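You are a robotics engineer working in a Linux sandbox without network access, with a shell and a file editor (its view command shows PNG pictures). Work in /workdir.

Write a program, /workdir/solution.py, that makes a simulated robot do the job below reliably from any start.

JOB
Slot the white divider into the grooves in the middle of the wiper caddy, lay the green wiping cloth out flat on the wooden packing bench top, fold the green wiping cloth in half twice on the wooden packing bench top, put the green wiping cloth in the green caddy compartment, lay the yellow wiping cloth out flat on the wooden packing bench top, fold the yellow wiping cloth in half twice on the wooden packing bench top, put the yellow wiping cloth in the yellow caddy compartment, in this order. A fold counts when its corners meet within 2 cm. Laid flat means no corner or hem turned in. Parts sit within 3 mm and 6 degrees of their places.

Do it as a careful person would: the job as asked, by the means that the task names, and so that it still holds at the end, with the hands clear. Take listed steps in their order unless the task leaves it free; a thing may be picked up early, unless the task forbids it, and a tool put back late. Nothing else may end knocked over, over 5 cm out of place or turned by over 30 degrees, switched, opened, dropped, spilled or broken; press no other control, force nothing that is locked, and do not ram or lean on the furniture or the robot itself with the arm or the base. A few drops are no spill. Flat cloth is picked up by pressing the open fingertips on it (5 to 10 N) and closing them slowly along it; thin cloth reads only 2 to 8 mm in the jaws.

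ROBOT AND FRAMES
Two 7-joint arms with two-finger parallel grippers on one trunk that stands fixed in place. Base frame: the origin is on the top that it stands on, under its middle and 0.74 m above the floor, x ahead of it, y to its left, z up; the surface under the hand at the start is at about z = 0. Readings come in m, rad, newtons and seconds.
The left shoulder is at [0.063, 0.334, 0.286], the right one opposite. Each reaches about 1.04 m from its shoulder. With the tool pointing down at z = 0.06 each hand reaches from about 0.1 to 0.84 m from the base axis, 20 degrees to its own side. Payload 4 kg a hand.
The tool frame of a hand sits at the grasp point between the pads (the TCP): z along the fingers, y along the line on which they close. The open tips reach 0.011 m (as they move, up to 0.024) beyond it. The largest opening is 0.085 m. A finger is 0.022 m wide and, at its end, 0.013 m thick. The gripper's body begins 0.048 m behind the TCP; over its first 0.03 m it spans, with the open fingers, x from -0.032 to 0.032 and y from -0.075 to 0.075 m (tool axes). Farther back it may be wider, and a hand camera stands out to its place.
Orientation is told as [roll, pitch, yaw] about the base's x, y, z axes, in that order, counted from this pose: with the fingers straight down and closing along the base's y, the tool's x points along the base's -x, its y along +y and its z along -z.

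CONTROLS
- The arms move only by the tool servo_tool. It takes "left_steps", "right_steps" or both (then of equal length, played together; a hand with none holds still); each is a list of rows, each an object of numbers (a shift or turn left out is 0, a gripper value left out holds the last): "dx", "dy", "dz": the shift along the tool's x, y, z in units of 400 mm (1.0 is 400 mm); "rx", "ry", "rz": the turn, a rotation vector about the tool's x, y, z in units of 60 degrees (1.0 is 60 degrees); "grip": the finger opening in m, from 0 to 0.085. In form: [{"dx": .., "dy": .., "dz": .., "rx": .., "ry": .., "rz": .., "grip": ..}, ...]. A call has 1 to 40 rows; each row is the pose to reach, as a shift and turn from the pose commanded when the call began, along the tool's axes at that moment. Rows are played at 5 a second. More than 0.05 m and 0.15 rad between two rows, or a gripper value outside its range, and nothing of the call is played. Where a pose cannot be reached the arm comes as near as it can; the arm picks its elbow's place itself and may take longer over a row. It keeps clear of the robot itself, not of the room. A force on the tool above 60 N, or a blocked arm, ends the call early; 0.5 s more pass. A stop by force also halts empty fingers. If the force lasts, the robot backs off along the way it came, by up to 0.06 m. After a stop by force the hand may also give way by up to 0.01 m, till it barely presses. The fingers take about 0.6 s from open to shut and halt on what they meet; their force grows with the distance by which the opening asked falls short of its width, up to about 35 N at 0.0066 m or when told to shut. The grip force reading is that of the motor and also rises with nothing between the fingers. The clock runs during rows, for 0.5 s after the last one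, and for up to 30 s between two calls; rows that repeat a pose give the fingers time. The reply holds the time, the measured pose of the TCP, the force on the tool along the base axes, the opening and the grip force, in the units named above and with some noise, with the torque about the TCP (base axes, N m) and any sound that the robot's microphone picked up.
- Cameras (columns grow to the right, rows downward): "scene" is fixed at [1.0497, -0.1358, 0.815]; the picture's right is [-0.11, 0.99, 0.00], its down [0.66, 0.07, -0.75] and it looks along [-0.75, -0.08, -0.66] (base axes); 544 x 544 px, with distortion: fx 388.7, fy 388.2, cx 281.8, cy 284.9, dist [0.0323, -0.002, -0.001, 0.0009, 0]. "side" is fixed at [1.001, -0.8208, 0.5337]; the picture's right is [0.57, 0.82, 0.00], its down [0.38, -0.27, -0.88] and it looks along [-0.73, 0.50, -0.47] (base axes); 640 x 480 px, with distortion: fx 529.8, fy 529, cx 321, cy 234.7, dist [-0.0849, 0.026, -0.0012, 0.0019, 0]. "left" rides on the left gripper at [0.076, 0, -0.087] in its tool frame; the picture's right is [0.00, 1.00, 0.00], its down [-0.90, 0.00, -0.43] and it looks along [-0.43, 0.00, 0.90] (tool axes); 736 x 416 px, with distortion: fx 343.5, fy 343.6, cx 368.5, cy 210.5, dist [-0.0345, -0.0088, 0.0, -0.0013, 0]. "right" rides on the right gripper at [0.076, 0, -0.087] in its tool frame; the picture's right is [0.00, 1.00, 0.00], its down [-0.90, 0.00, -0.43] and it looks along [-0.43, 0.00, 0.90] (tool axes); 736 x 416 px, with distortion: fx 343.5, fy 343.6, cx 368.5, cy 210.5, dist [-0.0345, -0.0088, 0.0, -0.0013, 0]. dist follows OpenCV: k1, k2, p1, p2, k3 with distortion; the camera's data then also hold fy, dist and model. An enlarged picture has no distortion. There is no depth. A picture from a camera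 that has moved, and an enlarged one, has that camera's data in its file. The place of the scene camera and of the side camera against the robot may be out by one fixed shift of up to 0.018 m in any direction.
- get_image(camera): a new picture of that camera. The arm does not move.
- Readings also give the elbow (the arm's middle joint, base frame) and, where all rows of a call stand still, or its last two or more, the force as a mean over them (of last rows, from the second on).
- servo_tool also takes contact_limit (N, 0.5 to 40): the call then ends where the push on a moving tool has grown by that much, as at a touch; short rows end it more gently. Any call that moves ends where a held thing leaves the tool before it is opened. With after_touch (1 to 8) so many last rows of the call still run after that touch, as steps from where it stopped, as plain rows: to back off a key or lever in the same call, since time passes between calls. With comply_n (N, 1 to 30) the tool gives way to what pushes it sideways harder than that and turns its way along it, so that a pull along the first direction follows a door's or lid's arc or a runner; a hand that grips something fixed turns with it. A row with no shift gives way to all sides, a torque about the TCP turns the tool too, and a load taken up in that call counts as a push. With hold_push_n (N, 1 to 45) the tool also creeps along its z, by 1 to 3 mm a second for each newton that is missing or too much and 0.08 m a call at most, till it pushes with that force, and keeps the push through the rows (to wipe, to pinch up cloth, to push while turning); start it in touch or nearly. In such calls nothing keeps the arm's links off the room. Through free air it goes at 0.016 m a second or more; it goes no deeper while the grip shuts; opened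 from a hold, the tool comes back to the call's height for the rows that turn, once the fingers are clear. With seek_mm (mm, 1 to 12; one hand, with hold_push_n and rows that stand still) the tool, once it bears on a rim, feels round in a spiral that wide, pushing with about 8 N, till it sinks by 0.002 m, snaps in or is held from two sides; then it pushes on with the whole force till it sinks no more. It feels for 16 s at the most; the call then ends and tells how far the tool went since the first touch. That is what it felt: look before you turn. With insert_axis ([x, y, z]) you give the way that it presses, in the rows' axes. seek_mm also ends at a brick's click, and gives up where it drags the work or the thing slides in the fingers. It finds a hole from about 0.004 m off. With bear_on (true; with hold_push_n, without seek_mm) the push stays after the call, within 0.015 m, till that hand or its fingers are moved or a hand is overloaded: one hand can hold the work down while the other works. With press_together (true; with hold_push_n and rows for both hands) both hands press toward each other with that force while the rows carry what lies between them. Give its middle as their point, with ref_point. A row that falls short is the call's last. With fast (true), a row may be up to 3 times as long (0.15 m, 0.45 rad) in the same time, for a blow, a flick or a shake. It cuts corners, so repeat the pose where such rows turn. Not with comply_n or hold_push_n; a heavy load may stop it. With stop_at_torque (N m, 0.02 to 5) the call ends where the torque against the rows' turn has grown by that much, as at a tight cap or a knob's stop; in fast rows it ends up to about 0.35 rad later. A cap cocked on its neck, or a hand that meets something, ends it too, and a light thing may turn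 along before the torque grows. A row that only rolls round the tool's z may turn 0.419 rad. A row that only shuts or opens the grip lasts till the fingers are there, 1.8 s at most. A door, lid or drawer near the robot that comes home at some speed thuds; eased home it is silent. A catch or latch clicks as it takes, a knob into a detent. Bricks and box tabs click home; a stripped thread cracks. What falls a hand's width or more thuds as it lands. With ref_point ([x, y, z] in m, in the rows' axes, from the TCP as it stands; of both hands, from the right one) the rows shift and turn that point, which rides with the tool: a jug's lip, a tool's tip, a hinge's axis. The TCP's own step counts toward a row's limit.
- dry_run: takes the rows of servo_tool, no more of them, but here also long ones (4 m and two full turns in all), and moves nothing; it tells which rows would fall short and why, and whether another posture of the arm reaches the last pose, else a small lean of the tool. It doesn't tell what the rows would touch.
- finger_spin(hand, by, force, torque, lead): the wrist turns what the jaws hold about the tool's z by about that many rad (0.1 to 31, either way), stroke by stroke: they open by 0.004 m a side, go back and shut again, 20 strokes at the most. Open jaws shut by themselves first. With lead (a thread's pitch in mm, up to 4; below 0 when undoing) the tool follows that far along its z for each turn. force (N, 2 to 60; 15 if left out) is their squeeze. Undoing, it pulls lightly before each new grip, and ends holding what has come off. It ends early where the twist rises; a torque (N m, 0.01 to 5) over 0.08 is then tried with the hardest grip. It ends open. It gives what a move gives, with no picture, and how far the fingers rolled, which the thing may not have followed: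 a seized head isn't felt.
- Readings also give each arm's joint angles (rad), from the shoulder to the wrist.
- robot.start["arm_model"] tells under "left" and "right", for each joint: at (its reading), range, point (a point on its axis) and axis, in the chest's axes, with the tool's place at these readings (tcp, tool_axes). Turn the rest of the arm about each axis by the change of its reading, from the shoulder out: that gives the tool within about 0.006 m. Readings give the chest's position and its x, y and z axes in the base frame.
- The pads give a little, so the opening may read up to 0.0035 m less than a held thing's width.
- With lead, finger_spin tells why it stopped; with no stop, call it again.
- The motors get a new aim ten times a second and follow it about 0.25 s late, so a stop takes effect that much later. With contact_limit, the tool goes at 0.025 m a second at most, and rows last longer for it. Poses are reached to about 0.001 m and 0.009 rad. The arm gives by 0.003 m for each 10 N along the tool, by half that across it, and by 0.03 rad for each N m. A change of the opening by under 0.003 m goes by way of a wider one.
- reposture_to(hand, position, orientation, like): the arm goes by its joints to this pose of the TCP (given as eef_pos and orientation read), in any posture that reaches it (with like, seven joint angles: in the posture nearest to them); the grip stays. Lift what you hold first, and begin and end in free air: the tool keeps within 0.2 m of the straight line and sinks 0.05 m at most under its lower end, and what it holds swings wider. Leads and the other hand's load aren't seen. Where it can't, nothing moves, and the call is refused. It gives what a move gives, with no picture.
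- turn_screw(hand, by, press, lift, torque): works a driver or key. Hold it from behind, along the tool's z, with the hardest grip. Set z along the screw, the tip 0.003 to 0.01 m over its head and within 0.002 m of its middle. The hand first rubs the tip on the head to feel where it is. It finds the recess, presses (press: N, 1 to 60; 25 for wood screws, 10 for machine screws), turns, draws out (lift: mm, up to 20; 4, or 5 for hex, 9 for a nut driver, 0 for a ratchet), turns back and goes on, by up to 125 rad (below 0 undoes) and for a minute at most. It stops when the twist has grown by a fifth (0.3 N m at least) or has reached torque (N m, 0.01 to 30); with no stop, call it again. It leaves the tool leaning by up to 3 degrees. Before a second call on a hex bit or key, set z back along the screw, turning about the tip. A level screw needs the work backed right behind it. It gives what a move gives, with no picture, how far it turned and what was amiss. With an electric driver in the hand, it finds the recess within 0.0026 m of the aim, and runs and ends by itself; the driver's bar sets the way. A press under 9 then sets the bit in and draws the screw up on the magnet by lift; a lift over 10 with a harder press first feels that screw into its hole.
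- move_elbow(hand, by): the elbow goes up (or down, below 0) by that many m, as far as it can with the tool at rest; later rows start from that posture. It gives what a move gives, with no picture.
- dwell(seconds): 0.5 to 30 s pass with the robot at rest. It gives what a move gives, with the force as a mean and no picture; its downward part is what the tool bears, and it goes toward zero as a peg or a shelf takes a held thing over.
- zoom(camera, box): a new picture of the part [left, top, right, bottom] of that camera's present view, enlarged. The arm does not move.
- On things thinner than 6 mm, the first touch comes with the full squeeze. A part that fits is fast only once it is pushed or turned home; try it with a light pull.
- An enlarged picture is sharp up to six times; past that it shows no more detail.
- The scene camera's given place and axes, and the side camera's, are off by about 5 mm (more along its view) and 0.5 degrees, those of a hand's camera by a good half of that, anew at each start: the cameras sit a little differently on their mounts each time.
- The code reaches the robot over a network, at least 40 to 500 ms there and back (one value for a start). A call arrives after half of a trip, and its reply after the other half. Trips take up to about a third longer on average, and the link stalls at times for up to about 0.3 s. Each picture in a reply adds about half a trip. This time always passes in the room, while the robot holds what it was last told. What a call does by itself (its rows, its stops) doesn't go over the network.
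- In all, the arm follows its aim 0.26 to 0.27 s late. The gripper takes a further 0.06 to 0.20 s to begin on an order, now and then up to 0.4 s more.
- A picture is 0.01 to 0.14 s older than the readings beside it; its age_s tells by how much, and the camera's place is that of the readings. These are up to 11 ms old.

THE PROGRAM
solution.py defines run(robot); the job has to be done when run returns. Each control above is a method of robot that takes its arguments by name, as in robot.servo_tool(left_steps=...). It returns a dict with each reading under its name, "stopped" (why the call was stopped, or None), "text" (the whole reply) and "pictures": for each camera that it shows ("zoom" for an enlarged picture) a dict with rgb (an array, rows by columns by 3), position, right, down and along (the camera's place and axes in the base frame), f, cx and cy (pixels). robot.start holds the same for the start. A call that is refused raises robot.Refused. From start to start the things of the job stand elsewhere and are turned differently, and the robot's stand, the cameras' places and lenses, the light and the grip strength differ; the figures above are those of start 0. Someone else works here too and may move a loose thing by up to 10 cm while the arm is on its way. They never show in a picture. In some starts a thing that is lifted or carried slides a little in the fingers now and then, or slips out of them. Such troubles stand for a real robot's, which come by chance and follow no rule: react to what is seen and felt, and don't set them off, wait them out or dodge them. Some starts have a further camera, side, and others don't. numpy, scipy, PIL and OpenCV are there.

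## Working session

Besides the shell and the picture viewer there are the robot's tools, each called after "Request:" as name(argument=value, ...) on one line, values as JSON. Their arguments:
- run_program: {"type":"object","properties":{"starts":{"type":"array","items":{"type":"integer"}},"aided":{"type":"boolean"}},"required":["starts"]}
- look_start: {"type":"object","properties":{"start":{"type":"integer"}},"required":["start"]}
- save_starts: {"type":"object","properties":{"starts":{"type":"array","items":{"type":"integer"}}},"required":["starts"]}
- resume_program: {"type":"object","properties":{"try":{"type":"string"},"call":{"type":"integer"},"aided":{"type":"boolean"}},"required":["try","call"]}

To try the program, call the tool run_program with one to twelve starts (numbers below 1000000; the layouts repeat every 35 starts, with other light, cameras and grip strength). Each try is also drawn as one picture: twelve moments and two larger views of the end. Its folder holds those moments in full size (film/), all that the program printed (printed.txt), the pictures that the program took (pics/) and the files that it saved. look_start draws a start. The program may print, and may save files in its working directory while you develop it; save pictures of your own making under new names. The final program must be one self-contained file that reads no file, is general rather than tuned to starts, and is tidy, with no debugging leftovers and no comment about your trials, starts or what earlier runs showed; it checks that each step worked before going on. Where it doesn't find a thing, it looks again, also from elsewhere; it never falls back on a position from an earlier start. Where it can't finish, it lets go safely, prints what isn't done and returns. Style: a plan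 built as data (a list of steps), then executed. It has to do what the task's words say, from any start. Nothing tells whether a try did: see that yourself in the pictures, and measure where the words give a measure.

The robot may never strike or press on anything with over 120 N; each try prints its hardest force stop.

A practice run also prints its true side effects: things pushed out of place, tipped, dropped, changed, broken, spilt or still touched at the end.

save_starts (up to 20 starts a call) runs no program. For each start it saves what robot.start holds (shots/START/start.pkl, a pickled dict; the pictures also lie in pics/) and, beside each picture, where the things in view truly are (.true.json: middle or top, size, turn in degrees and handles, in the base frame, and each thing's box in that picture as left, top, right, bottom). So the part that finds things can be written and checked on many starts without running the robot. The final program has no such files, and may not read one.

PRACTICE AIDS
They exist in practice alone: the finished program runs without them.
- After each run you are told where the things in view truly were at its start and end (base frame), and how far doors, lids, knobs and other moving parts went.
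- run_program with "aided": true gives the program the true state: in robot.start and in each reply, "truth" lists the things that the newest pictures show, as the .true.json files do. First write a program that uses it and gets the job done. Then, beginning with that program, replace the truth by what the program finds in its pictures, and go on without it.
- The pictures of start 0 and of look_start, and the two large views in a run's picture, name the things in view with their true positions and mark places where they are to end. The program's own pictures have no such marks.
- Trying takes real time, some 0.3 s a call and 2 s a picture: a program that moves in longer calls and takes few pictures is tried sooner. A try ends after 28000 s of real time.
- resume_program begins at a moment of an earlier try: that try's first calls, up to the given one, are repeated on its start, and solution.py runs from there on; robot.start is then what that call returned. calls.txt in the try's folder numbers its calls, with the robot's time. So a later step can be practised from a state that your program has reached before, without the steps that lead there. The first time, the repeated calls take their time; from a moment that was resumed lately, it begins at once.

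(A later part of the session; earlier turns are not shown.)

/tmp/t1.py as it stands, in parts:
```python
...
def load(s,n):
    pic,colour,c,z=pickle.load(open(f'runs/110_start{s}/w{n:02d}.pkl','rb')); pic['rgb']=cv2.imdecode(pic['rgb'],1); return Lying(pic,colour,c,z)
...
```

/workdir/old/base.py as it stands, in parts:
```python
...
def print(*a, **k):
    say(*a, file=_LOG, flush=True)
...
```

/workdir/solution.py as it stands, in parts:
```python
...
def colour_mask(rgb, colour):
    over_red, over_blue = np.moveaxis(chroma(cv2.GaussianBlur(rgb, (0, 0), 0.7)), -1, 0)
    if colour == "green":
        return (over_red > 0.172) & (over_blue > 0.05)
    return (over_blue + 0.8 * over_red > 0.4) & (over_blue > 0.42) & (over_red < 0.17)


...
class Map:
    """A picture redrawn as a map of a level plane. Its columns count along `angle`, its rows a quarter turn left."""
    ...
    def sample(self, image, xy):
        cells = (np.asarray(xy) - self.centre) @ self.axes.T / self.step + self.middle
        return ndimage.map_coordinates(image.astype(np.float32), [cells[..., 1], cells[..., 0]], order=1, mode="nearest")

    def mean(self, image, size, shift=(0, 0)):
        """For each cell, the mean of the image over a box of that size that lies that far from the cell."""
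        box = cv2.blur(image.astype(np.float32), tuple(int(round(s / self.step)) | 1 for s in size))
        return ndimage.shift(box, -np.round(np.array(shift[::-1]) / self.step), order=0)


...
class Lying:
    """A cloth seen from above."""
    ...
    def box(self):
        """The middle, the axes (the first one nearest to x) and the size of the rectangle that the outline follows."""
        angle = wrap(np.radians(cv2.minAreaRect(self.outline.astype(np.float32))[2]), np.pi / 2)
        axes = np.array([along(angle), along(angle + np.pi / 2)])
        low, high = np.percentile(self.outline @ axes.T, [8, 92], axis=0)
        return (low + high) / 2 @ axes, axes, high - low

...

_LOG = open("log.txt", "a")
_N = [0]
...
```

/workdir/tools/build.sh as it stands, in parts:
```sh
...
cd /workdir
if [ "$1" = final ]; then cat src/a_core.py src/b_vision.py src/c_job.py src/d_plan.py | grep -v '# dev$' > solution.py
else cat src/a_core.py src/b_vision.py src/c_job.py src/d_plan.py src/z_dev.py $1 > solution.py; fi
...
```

View /workdir/view/a.png

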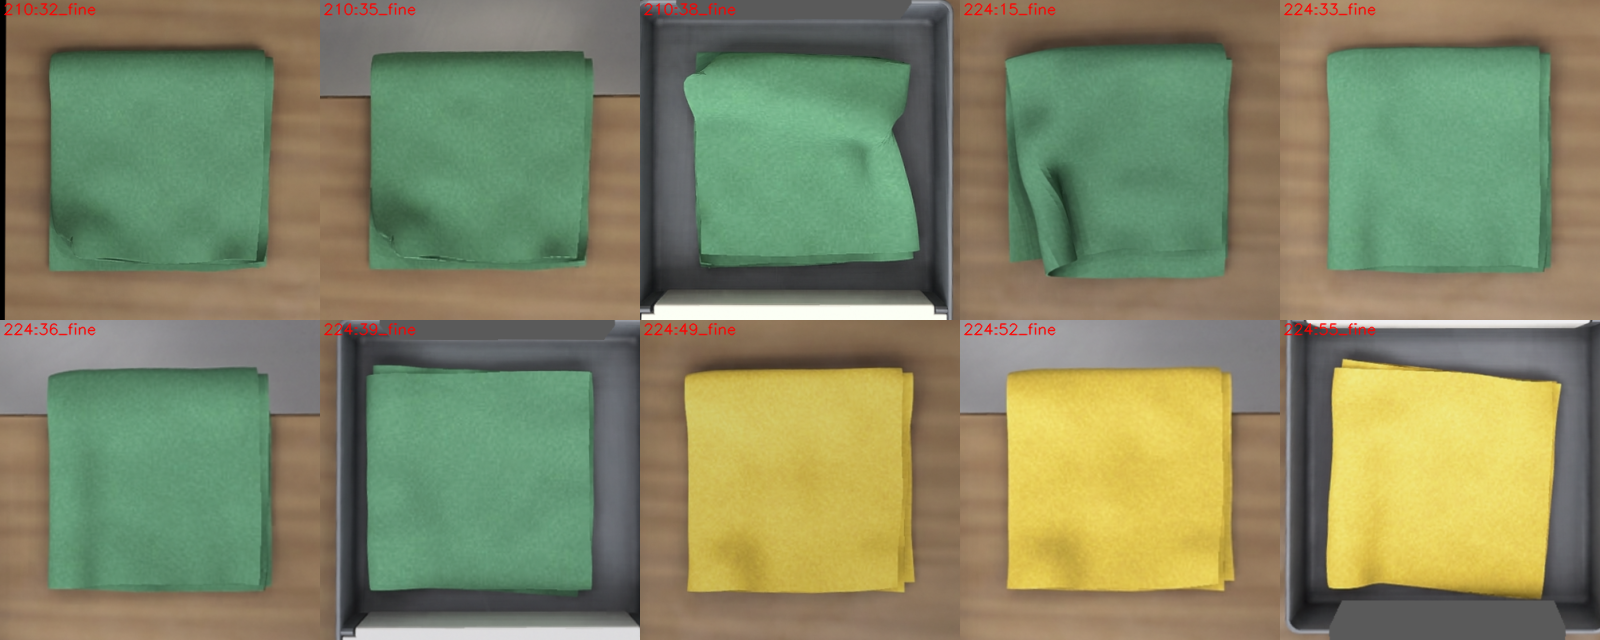

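```bash
cd /workdir; cat > /tmp/t2.py <<'EOF'
import pickle,sys,glob,re
exec(open('solution.py').read().split('_LOG = open')[0])
r3=lambda x:np.round(np.array(x,float),3).tolist()
def top_corner(self, signs):
    centre, axes, size = self.box()
    m = Map(self.pic, centre, self.z, size.max() / 2 + 0.01, 0.0005)
    shade = np.log(m.rgb.astype(np.float32) + 4).mean(-1)
    lines = cv2.GaussianBlur(shade, (0, 0), 1) - cv2.GaussianBlur(shade, (0, 0), 2.5)
    lines *= ndimage.binary_erosion(colour_mask(m.rgb, self.colour), iterations=7)
    inward = -axes * np.reshape(signs, (2, 1))
    corner = centre - size / 2 @ inward
    depth, slope, run = np.meshgrid(np.arange(0.003, 0.04, 0.0005), np.linspace(-0.3, 0.3, 25), np.arange(0.012, 0.042, 0.0005), indexing="ij")
    found, st = [], []
    for u, v in (inward, inward[::-1]):
        strength = np.abs(m.sample(lines, corner + (depth + slope * (run - 0.012))[..., None] * u + run[..., None] * v).mean(-1))
        k = np.unravel_index(strength.argmax(), strength.shape)
        found.append(depth[k][0]); st.append(strength[k] / np.median(strength)); st.append(strength[k]*100)
    return corner, corner + np.array(found) @ inward, found, st
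ims=[]
for f in sorted(glob.glob('runs/10[5-9]*/w*.pkl')+glob.glob('runs/11[0-9]*/w*.pkl')):
    pic,colour,c,z=pickle.load(open(f,'rb'))
    if z<0.005 or pic['f']<900: continue
    pic['rgb']=cv2.imdecode(pic['rgb'],1); v=Lying(pic,colour,c,z)
    im=np.ascontiguousarray(Map(pic, v.centre, z, 0.1, 0.0005).rgb[..., ::-1].transpose(1, 0, 2)[::-1, ::-1])
    P=lambda p: tuple(int(round(200 - x * 2000)) for x in (np.asarray(p)[:2] - v.centre)[::-1])
    way=np.array([-1,0]) if z<0.01 else np.array([0,1 if v.centre[1]<0.1 else -1])
    for k,side in enumerate((1,-1)):
        signs=way+side*np.array([-way[1],way[0]])
        a,b,found,st=top_corner(v,signs)
        cv2.circle(im,P(b),3,(0,0,255),1)
        cv2.putText(im,f"{found[0]*1000:.0f}({st[0]:.0f},{st[1]:.1f}) {found[1]*1000:.0f}({st[2]:.0f},{st[3]:.1f})",(70,170+30*k),0,0.6,(255,0,0),2)
    cv2.putText(im,re.sub(r'runs/|start|.pkl','',f),(5,15),0,0.6,(0,0,255),2)
    ims.append(im[:400,:400]); print(f,pic['f'],pic['rgb'].shape)
while len(ims)%5: ims.append(ims[0]*0)
cv2.imwrite('view/a.png',np.vstack([np.hstack(ims[i:i+5]) for i in range(0,len(ims),5)]))
EOF
python3 /tmp/t2.py
```

```text
Traceback (most recent call last):
  File "/tmp/t2.py", line 35, in <module>
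    cv2.imwrite('view/a.png',np.vstack([np.hstack(ims[i:i+5]) for i in range(0,len(ims),5)]))
                             ~~~~~~~~~^^^^^^^^^^^^^^^^^^^^^^^^^^^^^^^^^^^^^^^^^^^^^^^^^^^^^^
ValueError: need at least one array to concatenate
```

View /workdir/view/a.png

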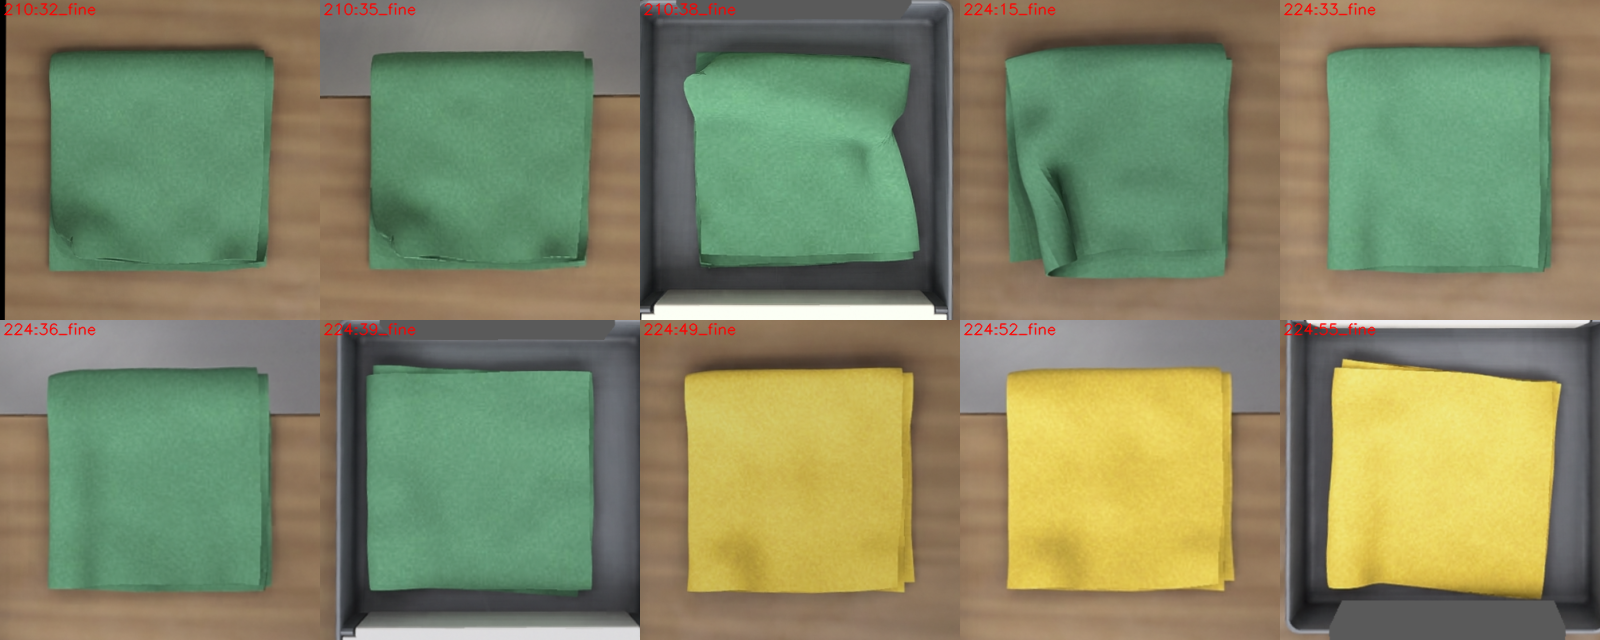

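```bash
cd /workdir; wc -l src/*; cat src/a_core.py
```

```text
  282 src/a_core.py
  354 src/b_vision.py
  584 src/c_job.py
   36 src/d_plan.py
   61 src/z_dev.py
 1317 total
"""Slots the divider into the wiper caddy, then lays out, folds and stows the green and the yellow cloth."""
from contextlib import suppress

import cv2
import numpy as np
from scipy import ndimage
from scipy.spatial.transform import Rotation as Rot

HANDS = ("left", "right")
SHOULDER = {"left": np.array([0.06, 0.33, 0.286]), "right": np.array([0.06, -0.33, 0.286])}
FINGERS_DOWN = np.diag([-1.0, 1.0, -1.0])
UP = np.array([0.0, 0.0, 1.0])
TIP = 0.024                                    # shut fingertips beyond the TCP
WRIST = 0.31 + TIP                             # wrist joint behind the fingertips
UPPER_ARM, FOREARM = 0.421, 0.314
CAMERA = np.array([0.076, 0.0, -0.087 - TIP])  # hand camera from the fingertips, tool axes
CAMERA_ROOM = 0.16                             # between two hands with a camera between them
BOX = [118, 0, 618, 283]                       # the part of a hand camera's picture that is free of the fingers
CLOSE_BOX = [258, 33, 478, 253]                # the part that a folded cloth fills
WIDE = 0.085
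EMPTY = 0.0007                                 # shut jaws that read less hold nothing

CADDY = np.array([0.372, 0.186])
RIM = 0.04
DIVIDER = np.array([0.178, 0.016, 0.036])
SIDE = 0.274                                   # of a cloth
PINCH = 0.042                                  # opening with which cloth is pinched
FLAPS = (0.023, 0.029)                         # by which cloth folded once or twice sticks out over the bench's edge to be taken
PUSH = 8                                       # of the fingertips on cloth, in N
CORNER_GAPS = (0.014, 0.017)                   # that the first and the second fold may show
INSET = np.array([0.013, 0.028])               # of a pinch from a corner: along the hem, and across it
ROUNDS = 20                                    # of unfolding, at most
WOOD = np.array([-0.19, 0.25])                 # chroma of the bench top


class Trouble(Exception):
    """A step did not work out."""


# ---------------------------------------------------------------- geometry

def unit(v):
    return np.asarray(v, float) / max(np.linalg.norm(v), 1e-12)


def distance(a, b):
    return float(np.linalg.norm(np.asarray(a) - b))


def heading(v):
    return float(np.arctan2(v[1], v[0]))


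def along(angle):
    return np.array([np.cos(angle), np.sin(angle)])


def at(xy, z=0.0):
    return np.array([xy[0], xy[1], z], float)


def wrap(angle, period=2 * np.pi):
    return (angle + period / 2) % period - period / 2


def cross(a, b):
    return a[..., 0] * b[..., 1] - a[..., 1] * b[..., 0]


def turned(angle):
    return Rot.from_rotvec([0, 0, angle]).as_matrix()


def bearing(hand, p):
    return heading(np.asarray(p)[:2] - SHOULDER[hand][:2])


class Pose:
    """The place of the shut fingertips. They point down, are turned by yaw, then lean toward `lean` by its length."""

    def __init__(self, p, yaw, lean=(0.0, 0.0)):
        self.p, self.yaw, self.lean = np.array(p, float), float(yaw), np.array(lean, float)
        self.R = Rot.from_rotvec([self.lean[1], -self.lean[0], 0]).as_matrix() @ turned(self.yaw) @ FINGERS_DOWN
        self.tcp = self.p - TIP * self.R[:, 2]

    @staticmethod
    def of(tcp, R, near):
        lean = unit(R[:2, 2]) * np.arccos(np.clip(-R[2, 2], -1, 1))
        upright = Rot.from_rotvec([-lean[1], lean[0], 0]).as_matrix() @ R @ FINGERS_DOWN
        return Pose(tcp + TIP * R[:, 2], near + wrap(heading(upright[:, 0]) - near), lean)

    def to(self, p):
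        return Pose(p, self.yaw, self.lean)

    def by(self, shift):
        return self.to(self.p + shift)

    def mix(self, other, s):
        return Pose(*(a + s * (b - a) for a, b in ((self.p, other.p), (self.yaw, other.yaw), (self.lean, other.lean))))

    def angle_to(self, other):
        return float(Rot.from_matrix(self.R.T @ other.R).magnitude())


def stretch(hand, pose):
    """How far the wrist is from the shoulder."""
    return distance(pose.p - WRIST * pose.R[:, 2], SHOULDER[hand])


def within_reach(hand, pose):
    """The pose, leaned out or in just so far that the wrist is in the arm's range."""
    out = along(bearing(hand, pose.p))
    for extra in sorted(np.arange(-1.2, 1.2, 0.02), key=abs):
        trial = Pose(pose.p, pose.yaw, pose.lean + extra * out)
        if 0.253 < stretch(hand, trial) < 0.71:
            return trial
    return pose


def jaw_yaw(hand, p, closing, near=None):
    """Of the two yaws that close the jaws along that heading, the one that suits the wrist."""
    near = bearing(hand, p) + np.pi if near is None else near
    return near + wrap(closing + np.pi / 2 - near, np.pi)


def splay(places):
    """Leans for hands at those places: where they are close together, they lean apart to make room for a camera."""
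    if len(places) == 1:
        return {h: np.zeros(2) for h in places}
    line = (places["left"] - places["right"])[:2]
    need = np.clip((CAMERA_ROOM - np.linalg.norm(line)) / 0.12, 0, 0.66)
    right = max(need / 2, min(need, 0.2))
    return {"left": -unit(line) * (need - right), "right": unit(line) * right}


def shortfall(opening):
    """How far open fingertips stay behind shut ones."""
    return float(np.interp(opening, [0, 0.03, 0.05, 0.07, 0.085], [0, 0.0005, 0.003, 0.0075, 0.013]))


def overhead(hand, xy, height, facing):
    """The pose that has the hand's camera at that height over xy, the top of its picture toward `facing`.
    Near the trunk the camera stays farther ahead and looks back."""
    ahead = max((0.3 if abs(xy[1] - SHOULDER[hand][1]) < 0.25 else 0.2) - xy[0], 0)
    pose = Pose(at(xy, height) + (ahead, 0, 0), facing + np.pi, along(facing) * 0.24 - (np.arctan2(ahead, height), 0))
    return within_reach(hand, pose.by(-pose.R @ CAMERA))


def hand_outline(pose, opening):
    """The outermost points of fingers, gripper body and camera."""
    sizes = ((0.011, opening / 2 + 0.013, 0), (0.018, opening / 2 + 0.025, -0.04), (0.032, 0.075, -0.072))
    points = [(a * x, b * y, z) for x, y, z in sizes for a in (1, -1) for b in (1, -1)]
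    points += [CAMERA + (0.02, b * 0.03, 0.015) for b in (1, -1)]
    return pose.p + np.array(points) @ pose.R.T


# ---------------------------------------------------------------- the robot

class Bot:
    """Moves the hands by poses in the base frame and takes corrected pictures."""

    def __init__(self, robot):
        self.robot, self.last = robot, robot.start
        self.aim, self.gains, self.bias = {}, {}, {}
        self.shut = set()
        for hand in HANDS:
            self.aim[hand] = self.pose(hand)

    def pose(self, hand):
        tcp = np.array(self.last[hand + "_eef_pos"], float)
        R = Rot.from_euler("xyz", self.last[hand + "_orientation"]).as_matrix() @ FINGERS_DOWN
        q = self.last[hand + "_joint angles"]
        roll = (q[6] + q[4] * np.cos(q[5])) * (1 if hand == "right" else -1)
        return Pose.of(tcp, R, self.aim[hand].yaw if hand in self.aim else bearing(hand, tcp) + np.pi + roll)

    def gap(self, hand):
        return self.last[hand + "_finger_gap"]

    def holds(self, *hands):
        return all(hand in self.shut and self.gap(hand) > EMPTY for hand in hands)

    def rows(self, hand, path):
        start, rows = self.aim[hand], []
        for pose, opening in path:
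            shift = start.R.T @ (pose.tcp - start.tcp) / 0.4
            turn = Rot.from_matrix(start.R.T @ pose.R).as_rotvec() / np.radians(60)
            rows.append(dict(zip(("dx", "dy", "dz", "rx", "ry", "rz"), map(float, (*shift, *turn)))))
            if opening is not None:
                rows[-1]["grip"] = float(np.clip(opening, 0, WIDE))
        return rows

    def lead_in(self, paths, longest):
        """The paths, with steps of no more than that many rows' length put before them from where the hands are."""
        n = int(max(max(distance(self.aim[h].tcp, paths[h][0][0].tcp) / 0.0495, self.aim[h].angle_to(paths[h][0][0]) / 0.148) for h in paths) / longest)
        return {h: [(self.aim[h].mix(path[0][0], k / (2 * n + 1)), path[0][1]) for k in range(1, 2 * n + 1)] + path for h, path in paths.items()}

    def play(self, paths, **options):
        """Plays lists of (pose, opening), one for each hand. Tells whether a touch that was asked for ended them."""
        while any(paths.values()):
            paths, end = self.lead_in(paths, 3 if "fast" in options else 1), 1
            while all(end < min(len(path), 40) and self.aim[h].angle_to(path[end][0]) < 2.9 for h, path in paths.items()):
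                end += 1
            try:
                self.last = self.robot.servo_tool(**{h + "_steps": self.rows(h, paths[h][:end]) for h in paths}, **options)
            except self.robot.Refused as refusal:
                raise Trouble(refusal) from refusal
            stopped, short = self.last["stopped"], False
            for hand in paths:
                (goal, opening), got = paths[hand][end - 1], self.pose(hand)
                miss, twist = distance(got.p, goal.p), got.angle_to(goal)
                self.aim[hand] = got
                short |= not options and (miss > 0.025 or twist > 0.2)
                if opening is not None:
                    (self.shut.discard if opening else self.shut.add)(hand)
                if (stopped and "contact_limit" not in options) or (not options and (miss > 0.012 or twist > 0.08)):  # dev
                    note(self, f"  !{hand} p={r3(got.p)} miss={miss:.3f} {twist:.2f} f={self.last[hand + '_ft_force']} gap={self.gap(hand)} q={np.round(self.last[hand + '_joint angles'], 2).tolist()} {stopped}")  # dev
            lost = bool(stopped) and "left the tool" in stopped
            if lost and not self.shut & set(paths):
                end = 1 + min(range(end), key=lambda k: sum(distance(paths[h][k][0].p, self.aim[h].p) for h in paths))
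            elif stopped and not lost and "contact_limit" in options:
                return True
            elif stopped or short:
                raise Trouble(stopped or "an arm fell short of its pose")
            paths = {h: path[end:] for h, path in paths.items()}
        return False

    def move(self, *legs, step=0.044, hold=0, **options):
        """Goes straight from leg to leg. A leg maps hands to a pose, or to a pose and an opening."""
        now = {h: self.aim[h] for h in HANDS if any(h in leg for leg in legs)}
        paths = {h: [] for h in now}
        for leg in legs:
            goals = {h: leg.get(h, now[h]) for h in now}
            goals = {h: g if isinstance(g, tuple) else (g, None) for h, g in goals.items()}
            n = 1
            for h, (goal, _) in goals.items():
                turn = np.hypot(goal.yaw - now[h].yaw, distance(goal.lean, now[h].lean))
                n = max(n, int(np.ceil(max(distance(goal.p, now[h].p) / step, turn / 0.14))))
            while any(now[h].mix(g, k / n).angle_to(now[h].mix(g, (k + 1) / n)) > 0.145
                      for h, (g, _) in goals.items() for k in range(n)):
                n += 1
            for h, (goal, opening) in goals.items():
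                paths[h] += [(now[h].mix(goal, (k + 1) / n), opening) for k in range(n)]
                now[h] = goal
        return self.play({h: path + path[-1:] * hold for h, path in paths.items()}, **options)

    def grip(self, opening, *hands):
        self.move({h: (self.aim[h], opening) for h in hands})

    def rise(self, height, *hands):
        self.move({h: within_reach(h, self.aim[h].by(UP * max(height - self.aim[h].p[2], 0))) for h in hands})

    def settle(self, hand):
        """Brings an elbow that has wandered sideways back over its arm."""
        q, pose = np.array(self.last[hand + "_joint angles"]), self.pose(hand)
        if abs(q[2]) < 0.5:
            return
        wrist = pose.p - WRIST * pose.R[:, 2] - SHOULDER[hand]
        span = np.linalg.norm(wrist)
        lift = np.arccos(wrist[2] / span) - np.arccos(np.clip((UPPER_ARM ** 2 + span ** 2 - FOREARM ** 2) / (2 * UPPER_ARM * span), -1, 1))
        swing = heading(wrist) * (1 if hand == "right" else -1)
        like = [swing, lift, 0, q[3], 0, np.pi - lift - q[3], q[6] + q[4] * np.cos(q[5])]
        try:
            self.last = self.robot.reposture_to(hand=hand, position=self.last[hand + "_eef_pos"],
                                                orientation=self.last[hand + "_orientation"], like=list(map(float, like)))
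            self.aim[hand] = self.pose(hand)
        except self.robot.Refused:
            self.last = self.robot.move_elbow(hand=hand, by=0.2)
        note(self, "settle", hand, np.round(q, 1).tolist(), np.round(like, 1).tolist(), np.round(self.last[hand + "_joint angles"], 1).tolist())  # dev

    def picture(self, camera, box=None):
        if box is None:
            pic = self.robot.get_image(camera=camera)["pictures"][camera]
        else:
            pic = self.robot.zoom(camera=camera, box=box)["pictures"]["zoom"]
        return {**pic, "rgb": (pic["rgb"] * self.gains.get(camera, 1)).astype(np.uint8),
                "position": pic["position"] - self.bias.get(camera, np.zeros(3)) @ camera_axes(pic)}

    def calibrate(self, camera, pic, error):
        """Takes up a level error in what that picture showed."""
        self.bias[camera] = self.bias.get(camera, 0) + camera_axes(pic) @ at(error)
```

```bash
cd /workdir; cat src/b_vision.py
```

```text
# ---------------------------------------------------------------- pictures

def camera_axes(pic):
    return np.array([pic[k] for k in ("right", "down", "along")])


def project(pic, points):
    x, y, depth = np.moveaxis((np.asarray(points, float) - pic["position"]) @ camera_axes(pic).T, -1, 0)
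    x, y = x / np.maximum(depth, 1e-3), y / np.maximum(depth, 1e-3)
    k1, k2, p1, p2, k3 = pic.get("dist", np.zeros(5))
    r2 = np.minimum(x * x + y * y, 2.5)
    k = 1 + r2 * (k1 + r2 * (k2 + r2 * k3))
    x, y = x * k + 2 * p1 * x * y + p2 * (r2 + 2 * x * x), y * k + p1 * (r2 + 2 * y * y) + 2 * p2 * x * y
    return np.stack([pic["cx"] + pic["f"] * x, pic["cy"] + pic.get("fy", pic["f"]) * y], -1)


def chroma(rgb):
    r, g, b = np.moveaxis(np.log(rgb.astype(np.float32) + 4), -1, 0)
    return np.stack([g - r, g - b], -1)


def warmth(rgb):
    return chroma(rgb) @ [-1, 1]


def colour_mask(rgb, colour):
    over_red, over_blue = np.moveaxis(chroma(cv2.GaussianBlur(rgb, (0, 0), 0.7)), -1, 0)
    if colour == "green":
        return (over_red > 0.172) & (over_blue > 0.05)
    return (over_blue + 0.8 * over_red > 0.4) & (over_blue > 0.42) & (over_red < 0.17)


def largest(mask):
    labels, n = ndimage.label(mask)
    return labels == 1 + np.argmax(np.bincount(labels.ravel())[1:]) if n else mask


def outline_of(mask, place, step):
    """The anticlockwise outline of a mask, in points that are one step apart."""
    c = max(cv2.findContours(mask.astype(np.uint8), cv2.RETR_EXTERNAL, cv2.CHAIN_APPROX_NONE)[0], key=len)[:, 0]
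    c = place(ndimage.gaussian_filter1d(c.astype(float), 1.0, axis=0, mode="wrap"))
    c = c if cross(c, np.roll(c, -1, 0)).sum() > 0 else c[::-1]
    c = np.vstack([c, c[:1]])
    s = np.r_[0, np.cumsum(np.linalg.norm(np.diff(c, axis=0), axis=1))]
    return np.stack([np.interp(np.arange(0, s[-1], step), s, column) for column in c.T], 1)


def turning(outline, span):
    """How far an outline turns left within `span` points before and after each of its points."""
    a, b = outline - np.roll(outline, span, 0), np.roll(outline, -span, 0) - outline
    return np.arctan2(cross(a, b), (a * b).sum(1))


def fit_line(points):
    """The middle, the direction from first to last, and the scatter."""
    middle = points.mean(0)
    u = np.linalg.svd(points - middle, full_matrices=False)[2][0]
    u = u if u @ (points[-1] - points[0]) > 0 else -u
    return middle, u, float(np.sqrt(np.mean(cross(points - middle, u) ** 2)))


class Map:
    """A picture redrawn as a map of a level plane. Its columns count along `angle`, its rows a quarter turn left."""

    def __init__(self, pic, centre, z, half, step=0.001, angle=0.0):
        self.centre, self.step = np.array(centre[:2], float), step
        self.axes = np.array([along(angle), along(angle + np.pi / 2)])
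        self.middle = np.round(np.broadcast_to(half, 2) / step)
        self.xy = self.place(np.stack(np.meshgrid(*(np.arange(2 * n + 1) for n in self.middle)), -1))
        u = project(pic, np.dstack([self.xy, np.full(self.xy.shape[:2], z)])).astype(np.float32)
        self.seen = ((u > 1) & (u < np.array(pic["rgb"].shape[1::-1]) - 2)).all(-1)
        self.rgb = cv2.remap(pic["rgb"], u[..., 0], u[..., 1], cv2.INTER_LINEAR)

    def place(self, cells):
        return self.centre + (cells - self.middle) * self.step @ self.axes

    def sample(self, image, xy):
        cells = (np.asarray(xy) - self.centre) @ self.axes.T / self.step + self.middle
        return ndimage.map_coordinates(image.astype(np.float32), [cells[..., 1], cells[..., 0]], order=1, mode="nearest")

    def mean(self, image, size, shift=(0, 0)):
        """For each cell, the mean of the image over a box of that size that lies that far from the cell."""
        box = cv2.blur(image.astype(np.float32), tuple(int(round(s / self.step)) | 1 for s in size))
        return ndimage.shift(box, -np.round(np.array(shift[::-1]) / self.step), order=0)


def best_match(pic, centre, z, half, score):
    """The best (value, place, angle) of a score that is worked out on maps turned every way."""
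    found = []
    for angle in np.radians(np.arange(-90, 90, 5)):
        m = Map(pic, centre, z, half, 0.003, angle)
        values = score(m)
        cell = np.unravel_index(values.argmax(), values.shape)
        found.append((float(values[cell]), m.xy[cell], angle))
    return max(found, key=lambda f: f[0])


# ---------------------------------------------------------------- bench, caddy and divider

def white_balance(pic, centre):
    """Gains that give the bench top its usual colour."""
    m = Map(pic, centre, 0, (0.18, 0.3), 0.004)
    tints = chroma(m.rgb)[m.seen & (warmth(m.rgb) > 0.2)]
    mode = np.median(tints, 0)
    for _ in range(5):
        mode = tints[np.linalg.norm(tints - mode, axis=1) < 0.1].mean(0)
    red, blue = np.exp(mode - WOOD)
    return np.array([red, 1, blue]) / max(red, 1, blue)


def bench_share(pic, centre):
    """How much of a cloth's room about that place shows bare bench."""
    m = Map(pic, centre, 0, SIDE / 2 + 0.02, 0.004)
    return float(((warmth(m.rgb) > 0.1) & m.seen).mean())


def front_edge(pic, near, span):
    """The x at which the bench top ends, within that span of that place."""
    m = Map(pic, near, 0, (span, 0.015))
    profile = np.median(warmth(m.rgb).clip(0) * m.seen, 0)
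    return m.xy[0, np.nonzero(profile >= 0.5 * np.percentile(profile, 75))[0][-1], 0]


def caddy_score(m):
    wood = (np.linalg.norm(chroma(cv2.blur(m.rgb, (3, 3))) - WOOD, axis=-1) < 0.15) & m.seen
    inside = m.mean(m.seen & ~wood, CADDY - 0.02)
    flanks = [m.mean(wood, (CADDY[0], 0.012), (0, s * (CADDY[1] / 2 + 0.02))) for s in (1, -1)]
    ends = [m.mean(wood, (0.009, CADDY[1]), (s * (CADDY[0] / 2 + 0.012), 0)) for s in (1, -1)]
    return inside * (0.7 * np.minimum(*flanks) + 0.15 * sum(ends))


def measure_caddy(pic, centre, angle):
    """The middle and direction of the rim's outline, in a picture taken from above its middle."""
    across = np.arange(0.02, -0.02, -0.00025)
    places = np.r_[-0.16:-0.03:0.02, 0.04:0.17:0.02]

    def edge(m, axis, sign, where):
        warm, found = warmth(m.rgb), []
        for t in where:
            xy = (m.centre + m.axes[axis] * sign * (CADDY[axis] / 2 + across[:, None, None])
                  + m.axes[1 - axis] * (t + np.arange(-4, 5)[:, None] * 0.001))
            fall = -ndimage.gaussian_filter1d(m.sample(warm, xy).mean(1), 3, order=1)
            k = int(np.clip(fall.argmax(), 8, len(fall) - 9))
            weight = np.maximum(fall[k - 8:k + 9] - 0.3 * fall[k], 0)
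            found.append(sign * (across[k - 8:k + 9] @ weight / (weight.sum() + 1e-9)))
        return np.array(found)

    for _ in range(3):
        m = Map(pic, centre, RIM, CADDY / 2 + 0.03, 0.0005, angle)
        sides = (edge(m, 1, 1, places) + edge(m, 1, -1, places)) / 2
        ends = [np.median(edge(m, 0, s, (-0.074, -0.066, 0.066, 0.074))) for s in (1, -1)]
        slope = np.median((sides[7:] - sides[:7]) / (places[7:] - places[:7]))
        centre = m.centre + m.axes[0] * np.mean(ends) + m.axes[1] * np.median(sides - slope * places)
        angle += slope
    return centre, angle


def label_side(pic, centre, angle, colour):
    """+1 or -1: the half of the caddy, along its direction, whose floor has a label of that colour."""
    m = Map(pic, centre, 0.004, CADDY / 2 - 0.015, 0.002, angle)
    over_red, over_blue = np.moveaxis(chroma(m.rgb), -1, 0)
    label = (over_blue > 0.18) & ((over_red > 0.2) == (colour == "green"))
    side = np.sign((m.xy[label] - centre) @ m.axes[0]).sum()
    if abs(side) < 50:
        raise Trouble(f"the {colour} compartment was not found")
    return np.sign(side)


def hide_signs(pic, centre, axes):
    """The picture with the coloured signs on the caddy's end walls painted grey, so that they are not taken for cloth."""
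    rgb = pic["rgb"].copy()
    for end in (1, -1):
        box = [at(centre + (end * (CADDY[0] / 2 + x), y) @ axes, z) for x in (-0.007, 0.004) for y in (-0.066, 0.066) for z in (0.012, 0.047)]
        pixels = project(pic, box)
        if np.abs(pixels).max() < 4 * len(rgb):
            cv2.fillConvexPoly(rgb, cv2.convexHull(pixels.round().astype(np.int32)), (90, 90, 90))
    return {**pic, "rgb": rgb}


def whiteness(m):
    return m.rgb.min(-1).astype(np.float32) * m.seen


def divider_score(m):
    white = whiteness(m)
    lift = m.mean(white, (0.03, 0.008)) - np.maximum(*(m.mean(white, (0.03, 0.009), (0, s)) for s in (-0.036, 0.036)))
    parts = [m.mean(lift, (0, 0), (s, 0)) for s in (-0.06, -0.03, 0, 0.03, 0.06)]
    beyond = np.maximum(*(m.mean(lift, (0, 0), (s, 0)) for s in (-0.125, 0.125)))
    return (np.min(parts, 0) + np.mean(parts, 0) - np.maximum(beyond, 0)) / 2


def measure_divider(pic, centre, angle, z=DIVIDER[2]):
    """The middle, direction, length and width of the divider's top face."""
    m = Map(pic, centre, z, (0.13, 0.06), 0.0005, angle)
    white = cv2.GaussianBlur(whiteness(m), (0, 0), 1)
    top = np.percentile(white[100:141, 160:361], 80)
    points = m.xy[largest(ndimage.binary_opening(white > (top + np.median(white)) / 2, iterations=3))]
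    if len(points) < 500:
        return centre, angle, 0.0, 0.0
    centre, u, _ = fit_line(points)
    s, t = (points - centre) @ u, cross(u, points - centre)
    ends = np.percentile(s[np.abs(t) <= max(0.0015, np.percentile(np.abs(t), 5))], [0.2, 99.8])
    return centre + u * ends.mean(), heading(u), ends[1] - ends[0], t[np.abs(s) < 0.06].std() * np.sqrt(12)


# ---------------------------------------------------------------- cloth

def spot_cloth(pic, centre, colour):
    """Roughly where that cloth lies, or None."""
    m = Map(pic, centre, 0.01, (0.36, 0.6), 0.004)
    mask = largest(ndimage.binary_opening(colour_mask(m.rgb, colour) & m.seen))
    return m.xy[mask].mean(0) if mask.sum() * m.step ** 2 > 0.005 else None


class Site:
    """A place on a cloth's outline, the two ways that lead from it over the cloth, and how unfit it is for a pinch."""

    def __init__(self, cloth, index, tip, back, ahead, flaw):
        self.index, self.tip, self.back, self.ahead = index, tip, back, ahead
        s, t = np.mgrid[0.005:0.045:0.002, 0.005:0.045:0.002]
        self.flaw = flaw + cloth.map.sample(cloth.shade, tip + s[..., None] * back + t[..., None] * ahead).std() / 0.05

    def ways(self, sense):
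        """The way along the outline in that sense, and the way square to it into the cloth."""
        u = self.ahead if sense > 0 else self.back
        return u, sense * np.array([-u[1], u[0]])


class Lying:
    """A cloth seen from above."""

    def __init__(self, pic, colour, centre, z):
        self.pic, self.colour, self.z = pic, colour, z
        m = self.map = Map(pic, centre, z, 0.3)
        self.mask = ndimage.binary_fill_holes(largest(ndimage.binary_opening(colour_mask(m.rgb, colour) & m.seen)))
        self.area = self.mask.sum() * m.step ** 2
        self.found = self.area > 0.005
        if not self.found:
            return
        self.whole = not (self.mask & ~ndimage.binary_erosion(m.seen, iterations=3)).any()
        self.centre = m.xy[self.mask].mean(0)
        self.outline = outline_of(self.mask, m.place, m.step)
        self.shade = cv2.GaussianBlur(np.log(m.rgb.astype(np.float32) + 4).mean(-1), (0, 0), 1.5)
        self.bend = turning(self.outline, 8)
        vertices = (self.bend == ndimage.maximum_filter1d(self.bend, 17, mode="wrap")) & (self.bend > 0.6)
        self.corners = sorted(map(self.corner, np.nonzero(vertices)[0]), key=lambda c: c.flaw)
        wood = (warmth(cv2.blur(m.rgb, (5, 5))) > 0.1) & ~colour_mask(m.rgb, "yellow")
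        self.room = ndimage.distance_transform_edt(ndimage.binary_closing(wood | self.mask, iterations=3)) * m.step

    def room_at(self, xy):
        """How far the nearest thing is that is neither bench top nor this cloth."""
        return float(self.map.sample(self.room, [xy])[0])

    def line(self, index, sense, first, last):
        return fit_line(self.outline[(index + sense * np.arange(first, last)) % len(self.outline)])

    def corner(self, index):
        (a, back, wavy_a), (b, ahead, wavy_b) = self.line(index, -1, 4, 40), self.line(index, 1, 4, 40)
        tip = a + back * cross(b - a, ahead) / (cross(back, ahead) + 1e-12)
        blunt = distance(tip, self.outline[index])
        skew = abs(np.degrees(np.arccos(np.clip(back @ ahead, -1, 1))) - 90)
        flaw = skew / 12 + (wavy_a + wavy_b) / 0.0015 + min(blunt, 0.02) / 0.005
        return Site(self, index, tip if blunt < 0.008 else self.outline[index], back, ahead, flaw)

    def edge(self, index, sense):
        """A site on the outline from which a straight piece of it runs on in that sense."""
        _, u, wavy = self.line(index, sense, 0, 36)
        return Site(self, index, self.outline[index], *(sense * np.array([-u[1], u[0]]), u)[::sense], 0.8 + wavy / 0.00075)

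    def hems(self):
        """(flaw, end, end) for smooth stretches of hem that start at a corner. An end is its place and its two ways."""
        found, count = [], len(self.outline)
        tangent = np.roll(self.outline, -10, 0) - np.roll(self.outline, 10, 0)
        inward = tangent[:, ::-1] * (-1, 1) / np.linalg.norm(tangent, axis=1, keepdims=True)
        band = self.outline[:, None] + inward[:, None] * np.arange(0.005, 0.03, 0.003)[:, None]
        rolled = self.map.sample(self.shade, band).std(1) / 0.025
        for a in self.corners[:4]:
            for sense in (1, -1):
                run = (a.index + sense * np.arange(round(1.08 * SIDE / self.map.step))) % count
                kinks = np.nonzero(np.abs(self.bend[run[22:]]) > 0.55)[0]
                run = run[:kinks[0] + 34] if len(kinks) else run
                sites = [(k, self.edge(run[k], -sense)) for k in range(134, len(run) - 10, 6)]
                sites += [(k, b) for b in self.corners for k in np.nonzero(run == b.index)[0] if k > 134]
                for k, b in sites:
                    ends, span = [(a.tip, *a.ways(sense)), (b.tip, *b.ways(-sense))], distance(a.tip, b.tip)
                    skew = np.arccos(np.clip(-ends[0][1] @ ends[1][1], -1, 1))
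                    flaw = 0.8 * a.flaw + 0.5 * b.flaw + np.median(rolled[run[:k]]) + skew / 0.5 + abs(span - SIDE) / 0.045
                    found.append((flaw, *ends))
        return sorted(found, key=lambda f: f[0])

    def box(self):
        """The middle, the axes (the first one nearest to x) and the size of the rectangle that the outline follows."""
        angle = wrap(np.radians(cv2.minAreaRect(self.outline.astype(np.float32))[2]), np.pi / 2)
        axes = np.array([along(angle), along(angle + np.pi / 2)])
        low, high = np.percentile(self.outline @ axes.T, [8, 92], axis=0)
        return (low + high) / 2 @ axes, axes, high - low

    def misfit(self):
        """How far the outline strays from that rectangle, and how far it stays from the rectangle's corners."""
        centre, axes, size = self.box()
        points = (self.outline - centre) @ axes.T
        stray = np.abs((np.abs(points) - size / 2).max(1)).max()
        return stray, max(np.linalg.norm(points - size / 2 * (a, b), axis=1).min() for a in (1, -1) for b in (1, -1))

    def overhang(self, size, way):
        """How far apart the corners are that lie that way, by the size of a cloth that was folded to that size.
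        The longer half sticks out by half of their distance, and a half that lies askew by all of it."""
        centre, axes, seen = self.box()
        k = int(np.abs(axes @ way).argmax())
        points = (self.outline - centre) @ axes.T * np.sign(axes[k] @ way)
        longer, wider = points[:, k].max() + seen[k] / 2 - size[k], np.ptp(points[points[:, k] > seen[k] / 2 - 0.04, 1 - k]) - size[1 - k]
        return float(np.hypot(2 * max(longer - 0.002, 0), max(wider - 0.002, 0)))

    def corner_gap(self, way):
        """How far apart the layers' corners show in the outline, at the two corners of a folded cloth that lie that way."""
        centre, axes, size = self.box()
        m = Map(self.pic, centre, self.z, size.max() / 2 + 0.05, 0.0004)
        outline = outline_of(largest(ndimage.binary_opening(colour_mask(m.rgb, self.colour) & m.seen)), m.place, m.step)
        bend = turning(outline, 5)
        tips = outline[(bend == ndimage.maximum_filter1d(bend, 9, mode="wrap")) & (bend > 0.55)]
        corners = sorted((centre + size / 2 * (a, b) @ axes for a in (1, -1) for b in (1, -1)), key=lambda c: -c @ way)
        groups = [tips[np.linalg.norm(tips - corner, axis=1) < 0.045] for corner in corners[:2]]
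        return max(max((distance(a, b) for a in group for b in group), default=0.0) for group in groups)

    def tips(self):
        """(shortfall, place, way out) for each corner of a squarish cloth: by how much it stays behind the lines of its hems."""
        centre, axes, size = self.box()
        found = []
        for signs in ((1, 1), (1, -1), (-1, 1), (-1, -1)):
            way = unit(signs @ axes)
            index = int(np.argmin(np.linalg.norm(self.outline - centre - size / 2 * signs @ axes, axis=1)))
            (a, u, _), (b, v, _) = self.line(index, -1, 14, 44), self.line(index, 1, 14, 44)
            tip = a + u * cross(b - a, v) / (cross(u, v) + 1e-12)
            found.append((float(np.linalg.norm(self.outline - tip, axis=1).min()), self.outline[index], way))
        return sorted(found, key=lambda f: -f[0])

    def creases(self):
        """The shading by creases and lumps, cell by cell."""
        inner = ndimage.binary_erosion(self.mask, iterations=6).astype(np.float32)
        level = cv2.GaussianBlur(self.shade * inner, (0, 0), 20) / (cv2.GaussianBlur(inner, (0, 0), 20) + 1e-6)
        return (self.shade - level) * inner

    def relief(self):
        return float(np.percentile(np.abs(self.creases())[self.mask], 99.8))

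    def lump(self):
        """The place of the strongest crease, and the way across it that leads off the cloth."""
        creases = self.creases()
        strength = cv2.GaussianBlur(creases ** 2, (0, 0), 6)
        place = self.map.xy[np.unravel_index(strength.argmax(), strength.shape)]
        near = ndimage.binary_erosion(self.mask, iterations=8) & (np.linalg.norm(self.map.xy - place, axis=-1) < 0.025)
        slopes = np.stack(np.gradient(cv2.GaussianBlur(creases, (0, 0), 1.5))[::-1], -1)[near]
        way = np.linalg.eigh(slopes.T @ slopes)[1][:, 1]
        return place, way * np.sign(way @ (place - self.centre))
```

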